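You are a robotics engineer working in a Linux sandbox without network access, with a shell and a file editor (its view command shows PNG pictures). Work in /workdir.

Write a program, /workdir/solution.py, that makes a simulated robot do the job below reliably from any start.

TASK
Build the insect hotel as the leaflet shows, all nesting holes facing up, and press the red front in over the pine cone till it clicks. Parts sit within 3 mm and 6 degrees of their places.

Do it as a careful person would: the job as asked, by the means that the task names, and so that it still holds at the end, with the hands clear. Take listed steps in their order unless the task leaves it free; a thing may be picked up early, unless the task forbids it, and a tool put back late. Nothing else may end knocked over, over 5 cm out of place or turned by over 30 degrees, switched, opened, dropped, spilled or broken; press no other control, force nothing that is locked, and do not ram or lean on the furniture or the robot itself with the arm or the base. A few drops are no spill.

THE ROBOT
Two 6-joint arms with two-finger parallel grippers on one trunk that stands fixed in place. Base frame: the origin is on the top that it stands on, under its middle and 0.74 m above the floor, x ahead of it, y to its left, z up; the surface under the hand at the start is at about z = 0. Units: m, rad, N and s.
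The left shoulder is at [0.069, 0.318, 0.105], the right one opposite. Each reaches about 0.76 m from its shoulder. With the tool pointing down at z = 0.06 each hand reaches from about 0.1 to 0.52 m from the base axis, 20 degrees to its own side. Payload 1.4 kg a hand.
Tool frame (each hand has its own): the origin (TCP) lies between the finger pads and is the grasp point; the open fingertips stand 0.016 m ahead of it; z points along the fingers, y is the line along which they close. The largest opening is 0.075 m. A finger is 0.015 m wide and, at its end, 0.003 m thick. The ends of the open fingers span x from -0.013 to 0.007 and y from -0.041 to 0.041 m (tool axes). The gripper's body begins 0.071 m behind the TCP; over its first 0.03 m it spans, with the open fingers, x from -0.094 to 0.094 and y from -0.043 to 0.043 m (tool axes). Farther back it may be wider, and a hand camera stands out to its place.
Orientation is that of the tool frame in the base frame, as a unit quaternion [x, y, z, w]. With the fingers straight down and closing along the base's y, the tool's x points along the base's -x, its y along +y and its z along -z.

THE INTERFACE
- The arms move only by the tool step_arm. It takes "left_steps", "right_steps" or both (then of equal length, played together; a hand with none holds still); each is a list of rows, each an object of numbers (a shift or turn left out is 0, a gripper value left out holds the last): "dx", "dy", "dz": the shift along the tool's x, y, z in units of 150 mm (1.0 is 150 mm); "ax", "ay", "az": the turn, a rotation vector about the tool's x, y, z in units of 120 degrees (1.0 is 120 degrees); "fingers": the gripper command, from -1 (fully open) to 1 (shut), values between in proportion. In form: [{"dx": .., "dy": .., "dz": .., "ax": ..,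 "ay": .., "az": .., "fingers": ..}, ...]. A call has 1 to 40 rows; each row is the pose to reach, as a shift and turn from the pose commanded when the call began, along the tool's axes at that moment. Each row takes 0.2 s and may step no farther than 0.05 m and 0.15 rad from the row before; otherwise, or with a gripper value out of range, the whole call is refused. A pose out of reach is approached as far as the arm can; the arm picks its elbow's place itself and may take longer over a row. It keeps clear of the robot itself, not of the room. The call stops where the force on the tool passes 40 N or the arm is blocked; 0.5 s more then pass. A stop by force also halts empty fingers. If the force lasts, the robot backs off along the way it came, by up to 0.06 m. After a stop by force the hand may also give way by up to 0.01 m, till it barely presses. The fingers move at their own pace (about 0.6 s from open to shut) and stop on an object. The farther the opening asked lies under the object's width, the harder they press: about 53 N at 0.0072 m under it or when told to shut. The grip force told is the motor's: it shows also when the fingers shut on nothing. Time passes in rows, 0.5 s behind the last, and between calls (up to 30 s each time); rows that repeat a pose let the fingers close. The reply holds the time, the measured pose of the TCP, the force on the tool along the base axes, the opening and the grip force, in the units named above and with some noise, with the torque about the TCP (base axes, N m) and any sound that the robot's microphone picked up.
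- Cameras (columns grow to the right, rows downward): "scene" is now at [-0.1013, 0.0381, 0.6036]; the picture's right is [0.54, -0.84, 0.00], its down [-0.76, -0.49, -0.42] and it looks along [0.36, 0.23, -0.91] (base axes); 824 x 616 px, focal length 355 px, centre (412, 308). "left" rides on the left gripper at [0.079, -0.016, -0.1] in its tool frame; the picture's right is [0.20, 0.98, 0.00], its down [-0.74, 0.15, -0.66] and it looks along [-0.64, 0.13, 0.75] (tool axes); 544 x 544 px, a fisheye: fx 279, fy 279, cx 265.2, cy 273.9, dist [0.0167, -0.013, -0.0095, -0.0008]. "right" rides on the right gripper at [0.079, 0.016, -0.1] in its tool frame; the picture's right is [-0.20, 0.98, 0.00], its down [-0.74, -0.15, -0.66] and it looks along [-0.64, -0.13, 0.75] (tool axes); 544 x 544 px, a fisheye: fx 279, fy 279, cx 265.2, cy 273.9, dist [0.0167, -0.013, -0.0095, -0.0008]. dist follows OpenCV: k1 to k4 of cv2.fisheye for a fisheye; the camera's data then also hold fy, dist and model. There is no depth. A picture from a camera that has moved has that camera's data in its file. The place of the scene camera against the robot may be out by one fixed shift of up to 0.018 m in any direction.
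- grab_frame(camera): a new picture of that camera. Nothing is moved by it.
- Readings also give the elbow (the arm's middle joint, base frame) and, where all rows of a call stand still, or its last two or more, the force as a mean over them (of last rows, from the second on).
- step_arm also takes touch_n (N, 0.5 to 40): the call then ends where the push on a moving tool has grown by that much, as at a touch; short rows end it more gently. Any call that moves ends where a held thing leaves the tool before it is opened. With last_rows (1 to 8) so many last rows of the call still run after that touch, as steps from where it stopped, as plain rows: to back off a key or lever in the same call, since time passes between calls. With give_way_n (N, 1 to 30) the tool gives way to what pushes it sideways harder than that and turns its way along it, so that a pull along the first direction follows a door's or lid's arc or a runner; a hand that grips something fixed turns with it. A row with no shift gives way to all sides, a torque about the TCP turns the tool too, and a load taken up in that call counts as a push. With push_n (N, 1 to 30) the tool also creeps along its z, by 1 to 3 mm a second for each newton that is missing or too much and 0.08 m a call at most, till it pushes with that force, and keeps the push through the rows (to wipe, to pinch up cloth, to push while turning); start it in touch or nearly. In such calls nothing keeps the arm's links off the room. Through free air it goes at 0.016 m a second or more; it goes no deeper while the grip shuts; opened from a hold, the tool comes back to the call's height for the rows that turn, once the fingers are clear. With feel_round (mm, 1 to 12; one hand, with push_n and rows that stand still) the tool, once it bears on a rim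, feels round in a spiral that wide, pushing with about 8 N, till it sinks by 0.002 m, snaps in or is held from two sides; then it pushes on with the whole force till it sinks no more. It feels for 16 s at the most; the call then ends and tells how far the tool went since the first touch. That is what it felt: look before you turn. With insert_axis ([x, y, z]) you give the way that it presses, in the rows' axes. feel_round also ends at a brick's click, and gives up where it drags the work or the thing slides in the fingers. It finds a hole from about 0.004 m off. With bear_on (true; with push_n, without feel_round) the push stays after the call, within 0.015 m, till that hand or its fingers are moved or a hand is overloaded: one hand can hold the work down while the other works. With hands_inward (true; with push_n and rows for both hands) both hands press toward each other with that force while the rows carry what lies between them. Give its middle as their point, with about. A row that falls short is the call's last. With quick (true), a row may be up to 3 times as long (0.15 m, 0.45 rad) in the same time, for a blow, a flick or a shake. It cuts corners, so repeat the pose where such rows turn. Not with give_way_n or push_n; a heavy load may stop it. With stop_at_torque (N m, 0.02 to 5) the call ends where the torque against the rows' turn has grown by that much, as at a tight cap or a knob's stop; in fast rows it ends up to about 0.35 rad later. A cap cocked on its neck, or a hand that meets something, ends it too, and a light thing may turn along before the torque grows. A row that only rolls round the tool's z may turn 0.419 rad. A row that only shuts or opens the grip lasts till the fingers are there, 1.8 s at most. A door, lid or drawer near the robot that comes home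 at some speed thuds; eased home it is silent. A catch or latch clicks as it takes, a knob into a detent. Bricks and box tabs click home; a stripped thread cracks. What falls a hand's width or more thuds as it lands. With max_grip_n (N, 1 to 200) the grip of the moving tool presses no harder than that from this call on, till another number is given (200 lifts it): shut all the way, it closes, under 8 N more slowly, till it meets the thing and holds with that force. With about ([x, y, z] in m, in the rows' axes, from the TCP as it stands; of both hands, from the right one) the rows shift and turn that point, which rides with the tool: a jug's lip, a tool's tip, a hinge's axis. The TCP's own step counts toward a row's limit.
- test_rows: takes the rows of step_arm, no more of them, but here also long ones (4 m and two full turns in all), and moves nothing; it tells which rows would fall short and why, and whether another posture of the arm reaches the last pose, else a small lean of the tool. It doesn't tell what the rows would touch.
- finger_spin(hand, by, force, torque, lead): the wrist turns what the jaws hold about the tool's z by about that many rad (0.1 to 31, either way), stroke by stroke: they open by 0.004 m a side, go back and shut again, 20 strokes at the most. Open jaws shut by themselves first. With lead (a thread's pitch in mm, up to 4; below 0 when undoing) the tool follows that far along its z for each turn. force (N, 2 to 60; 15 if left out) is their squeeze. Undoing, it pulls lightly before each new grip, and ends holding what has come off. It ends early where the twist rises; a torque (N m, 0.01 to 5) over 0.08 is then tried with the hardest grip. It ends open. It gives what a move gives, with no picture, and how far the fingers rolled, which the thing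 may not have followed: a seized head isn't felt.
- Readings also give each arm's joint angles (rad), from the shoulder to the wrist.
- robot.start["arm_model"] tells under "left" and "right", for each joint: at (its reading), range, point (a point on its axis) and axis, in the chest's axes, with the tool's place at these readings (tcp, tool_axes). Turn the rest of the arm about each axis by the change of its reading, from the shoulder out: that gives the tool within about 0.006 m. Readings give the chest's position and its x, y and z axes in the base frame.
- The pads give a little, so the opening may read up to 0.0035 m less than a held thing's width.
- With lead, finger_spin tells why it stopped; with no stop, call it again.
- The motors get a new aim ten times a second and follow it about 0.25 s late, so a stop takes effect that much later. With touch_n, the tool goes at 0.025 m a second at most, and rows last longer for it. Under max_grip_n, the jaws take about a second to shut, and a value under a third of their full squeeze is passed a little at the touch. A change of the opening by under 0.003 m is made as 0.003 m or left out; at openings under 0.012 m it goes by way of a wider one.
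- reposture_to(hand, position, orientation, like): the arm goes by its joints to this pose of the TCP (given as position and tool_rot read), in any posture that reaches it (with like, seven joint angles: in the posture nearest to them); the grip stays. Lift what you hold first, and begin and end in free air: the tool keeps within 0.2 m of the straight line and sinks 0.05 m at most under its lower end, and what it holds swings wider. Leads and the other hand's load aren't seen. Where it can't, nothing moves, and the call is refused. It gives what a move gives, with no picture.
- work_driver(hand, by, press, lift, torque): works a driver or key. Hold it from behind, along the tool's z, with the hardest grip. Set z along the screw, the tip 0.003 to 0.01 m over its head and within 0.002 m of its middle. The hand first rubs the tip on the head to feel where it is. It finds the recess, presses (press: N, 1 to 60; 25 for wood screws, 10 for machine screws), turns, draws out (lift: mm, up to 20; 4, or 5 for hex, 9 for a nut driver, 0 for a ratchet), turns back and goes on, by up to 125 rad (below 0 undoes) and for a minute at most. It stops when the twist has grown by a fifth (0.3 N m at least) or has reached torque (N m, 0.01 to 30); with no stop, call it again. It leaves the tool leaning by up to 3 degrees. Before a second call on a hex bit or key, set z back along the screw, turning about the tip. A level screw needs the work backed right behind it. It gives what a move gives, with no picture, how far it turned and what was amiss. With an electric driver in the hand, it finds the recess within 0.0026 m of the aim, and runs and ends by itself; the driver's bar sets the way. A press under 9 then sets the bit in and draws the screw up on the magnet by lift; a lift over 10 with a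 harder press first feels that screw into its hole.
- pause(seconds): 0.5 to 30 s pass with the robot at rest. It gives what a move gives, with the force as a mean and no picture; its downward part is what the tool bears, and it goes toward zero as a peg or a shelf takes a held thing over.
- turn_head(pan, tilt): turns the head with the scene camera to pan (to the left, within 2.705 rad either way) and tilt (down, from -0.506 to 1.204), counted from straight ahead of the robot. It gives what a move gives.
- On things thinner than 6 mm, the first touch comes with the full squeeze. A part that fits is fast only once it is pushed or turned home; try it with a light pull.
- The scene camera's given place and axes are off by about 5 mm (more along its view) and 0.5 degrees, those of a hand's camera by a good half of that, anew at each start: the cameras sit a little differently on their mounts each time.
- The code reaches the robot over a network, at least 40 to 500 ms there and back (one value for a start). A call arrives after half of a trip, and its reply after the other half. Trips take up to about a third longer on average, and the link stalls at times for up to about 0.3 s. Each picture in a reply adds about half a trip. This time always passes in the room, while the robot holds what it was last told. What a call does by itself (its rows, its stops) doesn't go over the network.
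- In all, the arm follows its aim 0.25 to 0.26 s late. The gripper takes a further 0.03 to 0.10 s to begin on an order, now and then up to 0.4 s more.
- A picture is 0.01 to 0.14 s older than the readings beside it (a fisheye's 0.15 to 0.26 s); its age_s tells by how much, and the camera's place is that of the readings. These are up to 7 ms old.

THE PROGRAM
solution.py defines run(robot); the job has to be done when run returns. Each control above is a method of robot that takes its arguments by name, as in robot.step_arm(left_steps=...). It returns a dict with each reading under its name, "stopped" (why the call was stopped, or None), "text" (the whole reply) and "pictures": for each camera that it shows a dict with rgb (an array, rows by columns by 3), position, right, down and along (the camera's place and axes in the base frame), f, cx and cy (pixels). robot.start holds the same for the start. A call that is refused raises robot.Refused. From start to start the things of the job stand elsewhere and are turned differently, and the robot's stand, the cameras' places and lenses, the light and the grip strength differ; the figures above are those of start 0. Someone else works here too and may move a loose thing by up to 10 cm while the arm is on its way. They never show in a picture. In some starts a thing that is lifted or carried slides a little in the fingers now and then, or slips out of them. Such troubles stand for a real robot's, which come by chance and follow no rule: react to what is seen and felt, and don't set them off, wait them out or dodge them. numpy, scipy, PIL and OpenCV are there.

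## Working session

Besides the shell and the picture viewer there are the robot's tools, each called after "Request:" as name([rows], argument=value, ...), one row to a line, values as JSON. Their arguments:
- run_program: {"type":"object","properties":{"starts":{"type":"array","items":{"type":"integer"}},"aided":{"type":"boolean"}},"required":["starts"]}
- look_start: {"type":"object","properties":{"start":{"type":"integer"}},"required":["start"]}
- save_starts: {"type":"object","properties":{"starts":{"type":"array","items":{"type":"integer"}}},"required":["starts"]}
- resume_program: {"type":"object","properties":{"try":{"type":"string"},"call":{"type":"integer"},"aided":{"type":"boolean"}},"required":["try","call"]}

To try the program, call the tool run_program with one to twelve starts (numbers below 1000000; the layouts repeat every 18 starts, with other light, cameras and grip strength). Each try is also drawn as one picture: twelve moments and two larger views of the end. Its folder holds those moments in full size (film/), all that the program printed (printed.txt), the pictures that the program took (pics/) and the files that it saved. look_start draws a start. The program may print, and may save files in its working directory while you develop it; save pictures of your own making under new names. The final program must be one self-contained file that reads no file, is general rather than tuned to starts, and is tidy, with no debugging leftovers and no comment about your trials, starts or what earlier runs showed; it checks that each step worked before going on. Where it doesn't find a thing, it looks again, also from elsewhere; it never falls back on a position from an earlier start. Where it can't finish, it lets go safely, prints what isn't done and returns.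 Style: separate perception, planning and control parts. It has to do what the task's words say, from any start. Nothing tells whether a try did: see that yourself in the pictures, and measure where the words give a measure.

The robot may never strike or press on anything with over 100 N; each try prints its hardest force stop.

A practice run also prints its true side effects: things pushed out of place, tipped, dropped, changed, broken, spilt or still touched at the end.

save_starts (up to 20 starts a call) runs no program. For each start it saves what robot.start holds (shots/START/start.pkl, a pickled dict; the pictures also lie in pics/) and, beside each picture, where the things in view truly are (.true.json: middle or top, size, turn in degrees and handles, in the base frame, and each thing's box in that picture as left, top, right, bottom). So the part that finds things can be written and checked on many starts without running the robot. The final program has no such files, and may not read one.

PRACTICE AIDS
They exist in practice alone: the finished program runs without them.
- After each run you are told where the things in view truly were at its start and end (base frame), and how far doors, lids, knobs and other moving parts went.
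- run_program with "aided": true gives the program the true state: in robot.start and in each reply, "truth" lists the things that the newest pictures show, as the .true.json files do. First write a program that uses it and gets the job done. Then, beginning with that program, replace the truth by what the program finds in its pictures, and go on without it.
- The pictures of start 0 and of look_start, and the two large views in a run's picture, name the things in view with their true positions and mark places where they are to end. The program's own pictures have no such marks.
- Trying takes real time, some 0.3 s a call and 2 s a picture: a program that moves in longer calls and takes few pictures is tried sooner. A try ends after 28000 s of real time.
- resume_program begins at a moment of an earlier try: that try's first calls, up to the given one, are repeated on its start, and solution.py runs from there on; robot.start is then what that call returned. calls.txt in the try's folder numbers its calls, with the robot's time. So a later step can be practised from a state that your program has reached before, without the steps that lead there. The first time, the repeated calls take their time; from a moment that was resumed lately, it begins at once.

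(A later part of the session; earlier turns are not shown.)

```bash
cd /workdir && wc -l src/*.py dev/*.py
```

```text
   277 src/a_geometry.py
   255 src/b_kit.py
   211 src/c1_view.py
    79 src/c2_calibration.py
   108 src/c3_scene.py
   150 src/c4_finder.py
   116 src/d1_room.py
   125 src/d2_planner.py
   127 src/e_control.py
   123 src/f_job.py
    69 dev/ba.py
    52 dev/base.py
    18 dev/cal0.py
    28 dev/cal1.py
    26 dev/cal2.py
    16 dev/det.py
    17 dev/e1.py
    24 dev/e2.py
    17 dev/e3.py
    20 dev/e4.py
    39 dev/fing.py
    43 dev/geo.py
    63 dev/geo2.py
    31 dev/hooks.py
    17 dev/k0.py
    31 dev/kin.py
    56 dev/lib.py
     6 dev/ls_truth.py
    20 dev/orth.py
    14 dev/plan.py
    10 dev/pp.py
    11 dev/sheet.py
    13 dev/show.py
    17 dev/t.py
    36 dev/truecam.py
  2265 total
```

```bash
cd /workdir && cat src/a_geometry.py src/b_kit.py
```

```text
"""Builds the insect hotel of the leaflet with two arms.

The parts of this file: geometry and kinematics, the kit's shapes, perception,
planning, control and the job itself. Poses are 4 x 4 matrices in the base
frame, lengths are metres unless a comment says millimetres.
"""
import contextlib
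import copy
import functools
import itertools

import cv2
import numpy as np
from scipy import ndimage
from scipy.spatial import ConvexHull
from scipy.spatial.transform import Rotation

# =============================================================================
# Geometry and kinematics
# =============================================================================

MM = 1e-3
DEG = np.pi / 180
HANDS = ("left", "right")
OTHER = {"left": "right", "right": "left"}


def make_pose(position=(0, 0, 0), rotation=None):
    pose = np.eye(4)
    pose[:3, 3] = position
    if rotation is not None:
        pose[:3, :3] = rotation
    return pose


def turn(axis, angle):
    """A pure rotation about the coordinate axis 0, 1 or 2, as a pose; a stack of them for many angles."""
    pose = np.tile(np.eye(4), (*np.shape(angle), 1, 1))
    i, j = (axis + 1) % 3, (axis + 2) % 3
    pose[..., i, i] = pose[..., j, j] = np.cos(angle)
    pose[..., j, i] = np.sin(angle)
    pose[..., i, j] = -pose[..., j, i]
    return pose


def shift(x=0.0, y=0.0, z=0.0):
    return make_pose((x, y, z))


def level_pose(x, y, z, yaw):
    return shift(x, y, z) @ turn(2, yaw)


def yaw_of(pose):
    return np.arctan2(pose[1, 0], pose[0, 0])


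def inverse(pose):
    return np.linalg.inv(pose)


def apply(pose, points):
    """The points carried by a pose, or by each of a stack of poses."""
    origin = pose[:3, 3] if pose.ndim == 2 else pose[..., None, :3, 3]
    return np.asarray(points) @ np.swapaxes(pose[..., :3, :3], -1, -2) + origin


def unit(vectors):
    return vectors / np.maximum(np.linalg.norm(vectors, axis=-1, keepdims=True), 1e-12)


def nudged(pose, change):
    """The pose shifted by change[:3] and turned about its own origin by change[3:], in base axes."""
    change = np.asarray(change, float)
    result = pose + np.zeros((*change.shape[:-1], 4, 4))
    result[..., :3, :3] = Rotation.from_rotvec(change[..., 3:]).as_matrix() @ pose[..., :3, :3]
    result[..., :3, 3] += change[..., :3]
    return result


def difference(pose, reference):
    """The change that `nudged` needs to take the reference to the pose."""
    rotation = Rotation.from_matrix(pose[..., :3, :3] @ np.swapaxes(reference[..., :3, :3], -1, -2))
    return np.concatenate([pose[..., :3, 3] - reference[..., :3, 3], rotation.as_rotvec()], axis=-1)


def gap(pose, reference):
    """The distance and the angle between two poses."""
    change = difference(pose, reference)
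    return np.linalg.norm(change[..., :3], axis=-1), np.linalg.norm(change[..., 3:], axis=-1)


def spread(position, angle, axes=None):
    """The information matrix of a pose known to these standard deviations along the given axes."""
    sigma = np.concatenate([np.broadcast_to(position, 3), np.broadcast_to(angle, 3)])
    basis = np.eye(6) if axes is None else np.kron(np.eye(2), axes[:3, :3])
    return basis @ np.diag(sigma ** -2.0) @ basis.T


def carried(information, source, target):
    """What is known about the source pose, as information about a target pose that is rigid with it."""
    lever = np.eye(6)
    lever[:3, 3:] = np.cross(np.eye(3), source[:3, 3] - target[:3, 3]).T
    return lever.T @ information @ lever


def spread_out(points, first, count):
    """The indices of so many points that lie far from each other, beginning with the given one."""
    chosen = [first]
    while len(chosen) < min(count, len(points)):
        chosen.append(np.linalg.norm(points[:, None] - points[chosen], axis=2).min(axis=1).argmax())
    return chosen


class Kinematics:
    """One arm. Its six angles are zero with the upper arm upright, the forearm level and the tool down."""

    SHOULDER, UPPER_ARM, FOREARM, WRIST = 0.02, 0.264, (0.245, 0.06), 0.074
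    TOOL = np.array([0.044, 0.0, 0.1663])
    AXES = [(2, 1), (1, 1), (1, 1), (1, 1), (0, -1), (2, -1)]
    JOINTS = [0, 1, 3, 4, 5, 6]

    def __init__(self, hand, start):
        model = start["arm_model"][hand]
        self.base = np.add(start["chest position"], [*model["point"][0][:2], model["point"][1][2]])
        mirror = np.sign(model["axis"][0][2])
        signs = np.array([mirror, 1, 1, 1, mirror, mirror])
        zero = np.array([0, 0, 1, 1, 1, 0]) * np.pi / 2
        self.limits = np.sort((np.array(model["range"])[self.JOINTS].T - zero) * signs, axis=0)
        self.links = np.array([make_pose(self.base), shift(self.SHOULDER), shift(z=self.UPPER_ARM),
                               shift(self.FOREARM[0], 0, self.FOREARM[1]), shift(z=-self.WRIST), shift(),
                               turn(1, np.pi) @ make_pose(self.TOOL)])

    def frames(self, angles, links=None):
        """The frames in which the six joints turn, then the tool's, for one posture or a stack of them."""
        links = self.links if links is None else links
        frames = [links[0] + np.zeros((*angles.shape[:-1], 4, 4))]
        for joint, (axis, sign) in enumerate(self.AXES):
            frames.append(frames[-1] @ turn(axis, sign * angles[..., joint]) @ links[joint + 1])
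        return np.stack(frames, axis=-3)

    def tool(self, angles):
        return self.frames(angles)[..., -1, :, :]

    def axes(self, frames):
        return np.stack([sign * frames[..., joint, :3, axis] for joint, (axis, sign) in enumerate(self.AXES)], axis=-2)

    def torques(self, angles, point, force):
        """The joint torques with which the arm exerts this force at this point."""
        frames = self.frames(angles)
        return np.sum(np.cross(point - frames[:6, :3, 3], force) * self.axes(frames), axis=-1)

    def angles(self, tool):
        """The angles for a tool pose or a stack of them; NaN beyond the arm's length."""
        rotation = tool[..., :3, :3]
        wrist = tool[..., :3, 3] - rotation @ self.TOOL - self.base
        swing = np.arctan2(wrist[..., 1], wrist[..., 0])
        cos, sin = np.cos(swing)[..., None], np.sin(swing)[..., None]
        rotation = rotation * [-1, 1, -1]
        outward = cos * rotation[..., 0, :] + sin * rotation[..., 1, :]
        across = cos * rotation[..., 1, :] - sin * rotation[..., 0, :]
        pitch = np.arctan2(outward[..., 2], rotation[..., 2, 2])
        lean = np.arcsin(np.clip(across[..., 2], -1, 1))
        roll = -np.arctan2(across[..., 0], across[..., 1])
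        x = np.hypot(wrist[..., 0], wrist[..., 1]) - self.SHOULDER + self.WRIST * np.sin(pitch)
        z = wrist[..., 2] + self.WRIST * np.cos(pitch)
        upper, fore = self.UPPER_ARM, np.hypot(*self.FOREARM)
        with np.errstate(invalid="ignore"):
            bend = np.arccos((x * x + z * z - upper ** 2 - fore ** 2) / (2 * upper * fore))
        shoulder = np.arctan2(x, z) - np.arctan2(fore * np.sin(bend), upper + fore * np.cos(bend))
        elbow = bend - np.arctan2(*self.FOREARM)
        return np.stack([swing, shoulder, elbow, pitch - shoulder - elbow, lean, roll], axis=-1)

    def margin(self, angles):
        """How far the joints stay from their ends and the elbow from stretching (rad); negative when beyond."""
        room = np.minimum(angles - self.limits[0], self.limits[1] - angles).min(axis=-1)
        bend = angles[..., 2] + np.arctan2(*self.FOREARM)
        return np.nan_to_num(np.minimum(room, 0.5 * (bend - 0.25)), nan=-1.0)


class Solid:
    """A convex body, given by its corners."""

    def __init__(self, corners):
        self.corners = np.asarray(corners, float)
        self.hull = ConvexHull(self.corners)
        first = np.unique(self.hull.equations.round(6) + 0.0, axis=0, return_index=True)[1]
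        self.planes = self.hull.equations[first]

    def distance(self, points):
        """A lower bound of the distance to the body; negative inside."""
        return (points @ self.planes[:, :3].T + self.planes[:, 3]).max(axis=-1)

    def hides(self, points, eye, grown):
        """Which lines of sight from the points to the eye pass through the body, grown by so much."""
        start = points @ self.planes[:, :3].T + self.planes[:, 3] - grown
        slope = self.planes[:, :3] @ eye + self.planes[:, 3] - grown - start
        crossing = -start / np.where(np.abs(slope) < 1e-12, 1e-12, slope)
        enters = np.where(slope <= -1e-12, crossing, 0.0).max(axis=1)
        leaves = np.where(slope > -1e-12, crossing, 1.0).min(axis=1)
        return np.maximum(enters, 0.0) < np.minimum(leaves, 1.0)

    def edges(self):
        """Each edge's two ends and the normals of its two faces."""
        normals = self.hull.equations[:, :3]
        for face, neighbours in enumerate(self.hull.neighbors):
            for corner, other in enumerate(neighbours):
                if other > face and normals[face] @ normals[other] < 0.99999:
                    start, end = self.corners[np.delete(self.hull.simplices[face], corner)]
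                    yield start, end, normals[face], normals[other]


def prism(outline, bottom, top):
    """An upright prism over a convex outline, all in millimetres."""
    return Solid([(x * MM, y * MM, z * MM) for x, y in outline for z in (bottom, top)])


def box(xs, ys, zs):
    """A box between two values along each axis, in millimetres."""
    return prism(itertools.product(xs, ys), *zs)


def turned_body(profile, centre=(0, 0), sides=28):
    """A body of revolution about an upright axis from (radius, height) pairs, in millimetres."""
    angles = np.arange(sides) * 2 * np.pi / sides
    return Solid([((centre[0] + r * np.cos(a)) * MM, (centre[1] + r * np.sin(a)) * MM, z * MM)
                  for r, z in profile for a in angles])


class Shape:
    """A union of convex solids, with sample points along all edges that a camera can see on it.

    `holes` are (x, y, z, radius) in millimetres: round openings in a face that looks up.
    """

    def __init__(self, solids, holes=(), spacing=3 * MM):
        self.solids = solids
        self.holes = np.reshape(holes, (-1, 4)) * MM
        self.corners = np.vstack([solid.corners for solid in solids])
        self.radius = np.linalg.norm(self.corners, axis=1).max()
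        rows = []
        for solid in solids:
            for start, end, first, second in solid.edges():
                count = max(1, round(np.linalg.norm(end - start) / spacing))
                for share in (np.arange(count) + 0.5) / count:
                    rows.append([start + share * (end - start), unit(end - start), first, second])
        rows = list(np.array(rows)[self._stands_out(np.array(rows))])
        for x, y, z, radius in self.holes:
            for angle in np.linspace(0, 2 * np.pi, max(4, round(2 * np.pi * radius / spacing)), endpoint=False):
                cos, sin = np.cos(angle), np.sin(angle)
                rows.append([(x + radius * cos, y + radius * sin, z), (-sin, cos, 0), (0, 0, 1), (0, 0, 1)])
        self.points, self.tangents, self.first, self.second = np.array(rows, float).transpose(1, 0, 2)
        bend = np.sum(self.first * self.second, axis=1)
        self.on_hole = bend > 0.999999
        self.smooth = (bend > 0.85) & ~self.on_hole

    def _stands_out(self, rows):
        """Which edge samples are not mere seams between two solids."""
        points, first, second = rows[:, 0], rows[:, 2], rows[:, 3]
        bend = np.sum(first * second, axis=1, keepdims=True)
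        beside = [points + 0.2 * MM * unit(a - bend * b) - 0.02 * MM * b for a, b in ((first, second), (second, first))]
        return (self.distance(beside[0]) > 0) & (self.distance(beside[1]) > 0)

    def distance(self, points):
        return np.min([solid.distance(points) for solid in self.solids], axis=0)

    def hides(self, points, eye, grown=0.0):
        return np.any([solid.hides(points, eye, grown) for solid in self.solids], axis=0)

    def visible(self, eye):
        """The indices of the edge samples that show as edges from this point."""
        sight = unit(eye - self.points)
        first, second = np.sum(sight * self.first, axis=1), np.sum(sight * self.second, axis=1)
        outline = first * second < 0
        crease = ~self.smooth & (np.minimum(first, second) > np.where(self.on_hole, 0.25, 0.05))
        chosen = np.flatnonzero(outline | crease)
        return chosen[~self.hides(self.points[chosen], eye, -0.15 * MM)]


# =============================================================================
# The shapes of the gripper and of the kit, in millimetres
# =============================================================================

SIDES = (1, -1)
FULL_OPENING = 75 * MM
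PINCH = shift(-1 * MM, 0, 8 * MM)
FINGERTIPS = MM * np.array([(7.5, 0, 16), (-8, 0, 16)])


def finger_solids(opening, sections):
    """Both fingers from their cross-sections: (z, front x, back x, inner y, outer y)."""
    half = opening / 2 / MM
    return [Solid(MM * np.array([(x, side * (half + y), z) for z, front, back, inner, outer in pair
                                 for x in (front, back) for y in (inner, outer)]))
            for side in SIDES for pair in zip(sections, sections[1:])]


FINGER_LOOKS = [(12.5, 7.5, -8, 0, 1.9), (-13.8, 7.5, -27.9, 0.1, 6.4), (-48.5, 7.5, -54, 1.7, 20.6)]
FINGER_BULK = [(16, 7.5, -8, 0, 2.5), (-12, 7.5, -36, 0, 6.5), (-56, 7.5, -92, 0, 24)]
FINGER_RAIL = Shape([box((-100, 10), (-70, 70), (-90, -54))], spacing=1)
PALM = box((-97, 7), (-43, 43), (-100, -56))
CAMERA_BOX = Solid(MM * np.array([(x, y, z) for x, z in ((77, -100), (93, -84), (108, -98), (92, -115))
                                  for y in (-38, 38)]))
CAMERA_BRACKET = box((-15, 92), (-20, 20), (-125, -105))
ARM_LINKS = [(joint, Shape([box(*sizes)], spacing=1)) for joint, sizes in (
    (1, ((-60, 35), (-48, 48), (-105, 35))), (2, ((-32, 32), (-45, 45), (-264, 35))),
    (3, ((-275, 35), (-42, 42), (-45, 35))), (4, ((-90, 45), (-35, 35), (-35, 74))))]


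@functools.lru_cache(maxsize=None)
def gripper_shape(opening):
    """What of the gripper stands in the way of its own camera."""
    return Shape(finger_solids(opening, FINGER_BULK) + [box((-100, 10), (-70, 70), (-200, -54))], spacing=1)


MAT_TOP, FLOOR, RIM, APEX, GABLE_BASE = 12, 20, 72, 158.1, 67
ROOF_WALL, DOVETAIL = 14.2, 74.2


def along_roof(side, from_apex, inward):
    """A point of the hotel's left (1) or right (-1) roof wall."""
    return APEX - (from_apex + inward) / 2 ** 0.5, side * (from_apex - inward) / 2 ** 0.5


def hotel_shape():
    """The frame. Its origin lies on the table under the middle of its box, x points to the gable."""
    walls, length, inner_apex = (FLOOR, RIM), (APEX - GABLE_BASE) * 2 ** 0.5, APEX - ROOF_WALL * 2 ** 0.5
    solids = [prism([(-67, -91), (-67, 91), (67, 91), (67, -91), (APEX, 0)], MAT_TOP, FLOOR),
              prism([(126, inner_apex - 126), (126, 126 - inner_apex), (inner_apex, 0)], 13, 66),
              prism([(APEX, 0), (APEX + 6.4, 6.4), (APEX + 6.4, -6.4), (APEX + 12.8, 0)], MAT_TOP, 91.5)]
    for side in SIDES:
        solids += [box((59 * side, 67 * side), (-91, 91), walls), box((-59, 59), (83 * side, 91 * side), walls),
                   prism([(67, 40 * side), (67, (inner_apex - 67) * side), (inner_apex - 40, 40 * side)], 13, 66)]
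        for half in SIDES:
            solids += [box((55 * side, 66 * side), (5 * half, 90 * half), walls),
                       box((5 * half, 66 * half), (79 * side, 90 * side), walls)]
        for outline in ([(7, 7), (ROOF_WALL, ROOF_WALL), (length - ROOF_WALL, ROOF_WALL), (length - 7, 7)],
                        [(0, 0), (7, 7), (DOVETAIL - 13.5, 7), (DOVETAIL - 10, 0)],
                        [(length, 0), (length - 7, 7), (DOVETAIL + 13.5, 7), (DOVETAIL + 10, 0)]):
            solids.append(prism([along_roof(side, *point) for point in outline], *walls))
    return Shape(solids)


def tray_shape():
    """The mat with the hotel's jig, the tube rack and the stands for the boards, in the jig's axes."""
    solids = [box((-84, 195), (-400, 400), (0, MAT_TOP)), box((-78.5, -68.5), (-79, 79), (MAT_TOP, 24))]
    solids += [box(xs, (149, 371), (MAT_TOP, 19)) for xs in ((-71, -63), (-37, -3), (23, 31))]
    solids += [box((-70, 30), ys, (MAT_TOP, 19)) for ys in ((149, 157), (183, 217), (243, 277), (303, 337), (363, 371))]
    for side in SIDES:
        solids.append(box((-64, 15), (92.5 * side, 102.5 * side), (MAT_TOP, 24)))
        solids += [box(xs, (y + 5.3 * side, y + 15.3 * side), (MAT_TOP, 23))
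                   for xs in ((53, 72), (138, 157)) for y in (-165, -225, -290, -355)]
    return Shape(solids, spacing=5 * MM)


HOTEL, TRAY = hotel_shape(), tray_shape()
HOTEL_IN_JIG = Shape(HOTEL.solids + TRAY.solids, spacing=4 * MM)
HOTEL_BULK = Shape([prism(HOTEL.solids[0].corners[::2, :2] / MM, 0, RIM)], spacing=1)
HOTEL_COLOUR, ANY_PART = (29, 47, 0.22), (-16, 170, 0.2)
TABLE_TOP = box((-400, 290), (-660, 620), (-1, 1))
BACKDROP = [box((244 + 0.42 * height, 600), (-700, 700), (0, height + 20)) for height in range(0, 330, 20)]

UPRIGHT, ON_ITS_SIDE, ON_ITS_FACE, UPSIDE_DOWN = np.eye(4), turn(1, np.pi / 2), turn(0, np.pi / 2), turn(0, np.pi)


class Kind:
    """A sort of part. In its own axes z is up as it sits in the hotel.

    `colour` is a range of hue (degrees) and the least saturation, `turns` the number of its
    symmetries about z, `rests` the ways in which it can lie. Each of its `grips` is a closing axis,
    the width across it, the point to pinch and a cost; the tool may come from any side.
    """

    def __init__(self, name, shape, colour, turns, rests, grips, weight=0.3, squeeze=200, scaly=False,
                 marks=None, marked_face=(0, 0, 1), lookalikes=(UPRIGHT, UPSIDE_DOWN)):
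        self.name, self.shape, self.colour, self.rests, self.squeeze = name, shape, colour, rests, squeeze
        self.weight, self.round = weight, turns > 2
        self.symmetries = turn(2, np.arange(turns) * 2 * np.pi / turns)
        self.bottom, self.top = shape.corners[:, 2].min(), shape.corners[:, 2].max()
        points = np.random.default_rng(0).uniform(shape.corners.min(axis=0), shape.corners.max(axis=0), (4000, 3))
        points = points[shape.distance(points) < -2.2 * MM]
        self.inside = points[spread_out(points, 0, 30)]
        self.scaly, self.marks = scaly, marks and [MM * np.array(points) for points in marks]
        self.marked_face, self.lookalikes = marked_face, np.array(lookalikes)
        pitches = np.arange(-180, 180, 10) * DEG
        closing = {0: turn(2, np.pi / 2), 1: np.eye(4), 2: turn(0, np.pi / 2)}
        grasps = [(make_pose(MM * np.array(point)) @ closing[axis] @ turn(2, yaw) @ turn(1, np.pi - pitch) @ inverse(PINCH),
                   width * MM, cost)
                  for axis, width, point, cost, yaws in grips
                  for yaw in np.arange(yaws) * 2 * np.pi / yaws for pitch in pitches]
        grasps = [grasp for grasp in grasps if self._fits_the_hand(*grasp[:2])]
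        self.grasps, self.widths, self.grasp_costs = (np.array(column) for column in zip(*grasps))

    def period(self, rest):
        """The turn about the vertical after which the part, resting so, has the same outline."""
        return 2 * np.pi / len(self.symmetries) if abs(rest[2, 2]) > 0.5 else np.pi * (1 if len(self.shape.solids) == 1 else 2)

    def mismatch(self, poses, reference):
        """Roughly how far the part's outline in these poses lies from that in the reference pose."""
        distance, angle = gap(poses, reference)
        return distance + self.shape.radius * angle

    def _fits_the_hand(self, grasp, width):
        points = apply(inverse(grasp), self.shape.points)
        return (min(solid.distance(points).min() for solid in (PALM, CAMERA_BOX)) > 8 * MM
                and gripper_shape(round(width + 2 * MM, 3)).distance(points).min() > 0)


def block_shape(xs, ys, holes):
    return Shape([box((-xs / 2, xs / 2), (-ys / 2, ys / 2), (-34, 34))], holes)


def divider_kind(name, length, notch):
    """A divider with its notch in the upper (1) or the lower (-1) half."""
    solids = [box((-length / 2, length / 2), (-4.7, 4.7), (-26 * notch, 0))]
    solids += [box((5 * side, length / 2 * side), (-4.7, 4.7), (0, 26 * notch)) for side in SIDES]
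    grips = [(1, 9.4, (x, 0, 10), abs(x) / 60, 1) for x in ((-20, 20, -42, 42) if notch > 0 else (0, -55, 55))]
    grips += [(2, 52, (x, 3, 0), 1, 2) for x in (-35, 35)]
    return Kind(name, Shape(solids), (24, 48, 0.17), 2, [UPRIGHT, ON_ITS_FACE], grips)


def front_shape():
    slots = [(9.3, -39.5, 39.5), (20.2, 13, 34.5), (20.2, -34.5, -13), (45.9, -10.6, 10.6)]
    return Shape([prism([(-29, -70), (-29, 70), (41, 0)], -3, 3), turned_body([(5, 3), (8, 21)], sides=16)]
                 + [box((x - 30.9, x - 27.1), ys, (0, 3.05)) for x, *ys in slots])


def board_shape():
    return Shape([box((-72.5, 72.5), (-4.3, 4.3), (-39.5, 39.5)),
                  prism([(-9.75, -4.3), (9.75, -4.3), (-13.25, -11.3), (13.25, -11.3)], -31.5, 20)])


BLOCK_HOLES = [(x * side, -5.5 * side, 34, radius) for side in SIDES
               for x, radius in ((-17, 2.6), (-4, 3.6), (8, 2.1), (18, 1.7))]
BRICK_HOLES = [(11.6 * (i - 1.5), 11.6 * (j - 2.5), 34, 2.75) for i in range(4) for j in range(6)]

TUBE = Kind("bamboo tube", Shape([turned_body([(11.8, -34), (11.8, 34)])], [(0, 0, 34, 6.8)]),
            (39, 64, 0.27), 24, [UPRIGHT, ON_ITS_SIDE],
            [(1, 24, (0, 0, 28), 0, 1), (1, 24, (4, 0, 20), 0.2, 1), (1, 24, (4, 0, -18), 0.3, 1)],
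            marks=[[(radius * np.cos(a), radius * np.sin(a), 34) for a in range(6)] for radius in (2, 9.3)])
BLOCK = Kind("drilled block", block_shape(49, 24, BLOCK_HOLES), (21, 36, 0.27), 2, [UPRIGHT, ON_ITS_SIDE, ON_ITS_FACE],
             [(0, 49, (0, 0, 28), 0, 1), (1, 24, (0, 0, 28), 0, 1)] + [(0, 49, (0, 4, z), 0.3, 1) for z in (20, -18)]
             + [(1, 24, (12 * side, 0, z), 0.4, 1) for side in SIDES for z in (22, -18)],
             marks=[[hole[:3] for hole in BLOCK_HOLES if hole[3] > 2.5], [(x, 0, 34) for x in (-21, -11, 11, 21)]])
BRICK = Kind("nesting brick", block_shape(49, 73, BRICK_HOLES), (10, 23, 0.3), 2, [UPRIGHT, ON_ITS_SIDE, ON_ITS_FACE],
             [(0, 49, (0, 0, 27), 0, 1), (0, 49, (0, 0, 14), 0.3, 1), (2, 68, (0, 0, 0), 1, 2)]
             + [(0, 49, (0, 16 * side, 16), 0.4, 1) for side in SIDES],
             marks=[[hole[:3] for hole in BRICK_HOLES], [(11.6 * i, 11.6 * j, 34) for i in range(-1, 2) for j in range(-2, 3)]],
             lookalikes=turn(0, np.arange(4) * np.pi / 2))
BUNDLE = Kind("reed bundle", Shape([turned_body([(23.5, -34), (23.5, 34)])]), (35, 58, 0.25), 24,
              [UPRIGHT, ON_ITS_SIDE], [(1, 47.5, (0, 0, 27), 0, 1), (1, 47.5, (0, 0, -15), 0.3, 1)])
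CONE = Kind("pine cone",
            Shape([turned_body([(10, -20.5), (18, -14), (20.5, -4), (19, 6), (14, 15), (7, 20.5)], sides=16)]),
            (10, 38, 0.18), 24, [UPRIGHT], [(1, 42, (0, 0, 0), 0, 1)], squeeze=20, scaly=True)
SHORT_DIVIDER, LONG_DIVIDER = divider_kind("short divider", 117, 1), divider_kind("long divider", 165, -1)
FRONT = Kind("red front", front_shape(), (-16, 9, 0.4), 1, [UPRIGHT], [(1, 15, (0, 0, 16), 0, 12)])
BOARD = Kind("roof board", board_shape(), (80, 170, 0.2), 1, [UPRIGHT, turn(0, -np.pi / 2), turn(0, np.pi / 2)],
             [(1, 8.6, (x, 0, z), abs(x) / 80, 2) for x, z in ((0, 32), (-45, 28), (45, 28))],
             marks=[[(x * side, y, z) for side in SIDES for z in (-10, 0, 10)] for x, y in ((45, -4.3), (5, -11.3))],
             marked_face=(0, -1, 0), lookalikes=(UPRIGHT, turn(2, np.pi)))
KINDS = [FRONT, BOARD, BRICK, LONG_DIVIDER, SHORT_DIVIDER, BUNDLE, TUBE, BLOCK, CONE]


class Seat:
    """A part's place in the hotel and the way into it.

    The fits are tighter than the arm is exact, so each way in leads a corner of the part (`lead`,
    in the part's axes) into the opening and then slides it along walls or neighbours, against which
    the soft arm gives way. A step of `way` is that corner's shift in x and y, its height over the
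    rim, and the part's lean toward x and y and its turn, in degrees. The part ends `depth` under
    the rim; where the fingers find no room it may be let go up to `drop` higher.
    """

    def __init__(self, kind, x, y, way, lead=None, yaw=0, depth=RIM - FLOOR, drop=0):
        self.kind, self.depth, self.drop = kind, depth * MM, drop * MM
        self.lead = make_pose(MM * np.array(lead)) if lead else shift(z=kind.bottom)
        self.pose = level_pose(x * MM, y * MM, (RIM - depth) * MM - self.lead[2, 3], yaw * DEG)
        self.way = np.array([self.step(*step) for step in way])
        self.above = shift(z=20 * MM) @ self.way[0]

    def step(self, x, y, height, lean_x=0, lean_y=0, yaw=0):
        change = [x * MM, y * MM, height * MM + self.depth, -lean_y * DEG, lean_x * DEG, yaw * DEG]
        return self.pose @ nudged(self.lead, change) @ inverse(self.lead)


def divider_seat(kind, length, yaw):
    """One end feels for its groove, then the other."""
    way = [(7, 0, 4, -5), (7, 0, -4, -5), (-5, 0, -4, -5), (-6, 6, -4, -5), (-6, -6, -4, -5), (-6, 0, -4, -5),
           (-6, 0, -5, 1), (-6, 0, -5, 1, 0, 3), (-6, 0, -5, 1, 0, -3), (-5, 0, -6, 1), (-2, 0, -16)]
    return Seat(kind, 0, 0, way, (-length / 2, 0, -26), yaw)


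def corner_tube_seat(far, left):
    way = [(-2.5 * far, -12 * left, 5), (-2.5 * far, -12 * left, -12), (2 * far, -12 * left, -12),
           (3 * far, 4 * left, -14)]
    return Seat(TUBE, -29.85 + 12.55 * far, 41.85 + 24.75 * left, way, drop=20)


def block_seat(place):
    """Each block but the first comes in along the one before it."""
    aside = -5 if place else 5
    way = [(3, 5, 4, -8), (3, aside, 4, -8), (3, aside, -3.5, -8), (-7, aside, -3.5, -8), (-5, aside, -14), (-2, -4, -14)]
    return Seat(BLOCK, -29.85, -66.6 + 24.5 * place, way, (-24.5, 0, -34), drop=20)


def board_seat(side):
    """The board finds the roof wall and the ridge post, then its key slides over into the groove."""
    eave = -side
    way = [(4 * eave, 6, 4, 8 * eave), (-5 * eave, -6, 4, 8 * eave), (-5 * eave, -6, -4, 8 * eave),
           (9 * eave, -6, -4, 8 * eave), (6 * eave, -6, -8), (0, -3, -16)]
    return Seat(BOARD, *along_roof(side, DOVETAIL, -4.5), way, (13 * eave, -11, -31.5), -90 + 45 * side)


SEATS = [
    divider_seat(SHORT_DIVIDER, 117, 0),
    divider_seat(LONG_DIVIDER, 165, 90),
    *[corner_tube_seat(far, left) for left in SIDES for far in SIDES],
    Seat(TUBE, -42.4, 41.85, [(12.5, 0, 5), (12.5, 0, -12), (-4, 0, -14)], drop=20),
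    Seat(TUBE, -17.3, 41.85, [(13, 0, 5), (-5, 0, 5), (-4, 0, -14)], drop=20),
    *[block_seat(place) for place in range(3)],
    Seat(BRICK, 29.85, 41.85, [(3, -3, 4, -8, 6), (3, -3, -3.5, -8, 6), (-7, 7, -3.5, -8, 6), (-5, 5, -14)],
         (-24.5, 36.5, -34), drop=20),
    Seat(BUNDLE, 29.85, -29.4, [(3, -5, 4, -8), (3, -5, -3.5, -8), (-6, -5, -3.5, -8), (-5, -5, -14), (0, 4, -14)],
         (-23.5, 0, -34), drop=20),
    Seat(TUBE, 17.3, -66.6, [(3, -6, 5), (3, 3, 5), (3, 3, -12), (-4, -4, -14)], drop=20),
    Seat(TUBE, 42.4, -66.6, [(6, -6, 5), (-5, 5, 5), (-5, 5, -12), (0, -4, -14)], drop=20),
    Seat(CONE, 93, 0, [(0, 0, 5), (0, 0, -14)], drop=22),
    Seat(FRONT, 96.4, 0, [(-4, 0, 4, 6), (-4, 0, -3.5, 6), (7, 0, -3.5, 6), (7, 0, -4, 2, 0, 2), (7, 0, -5, 0, 0, -2),
                          (4, 0, -7)], (41, 0, -3), depth=6),
    board_seat(1),
    board_seat(-1),
]
```

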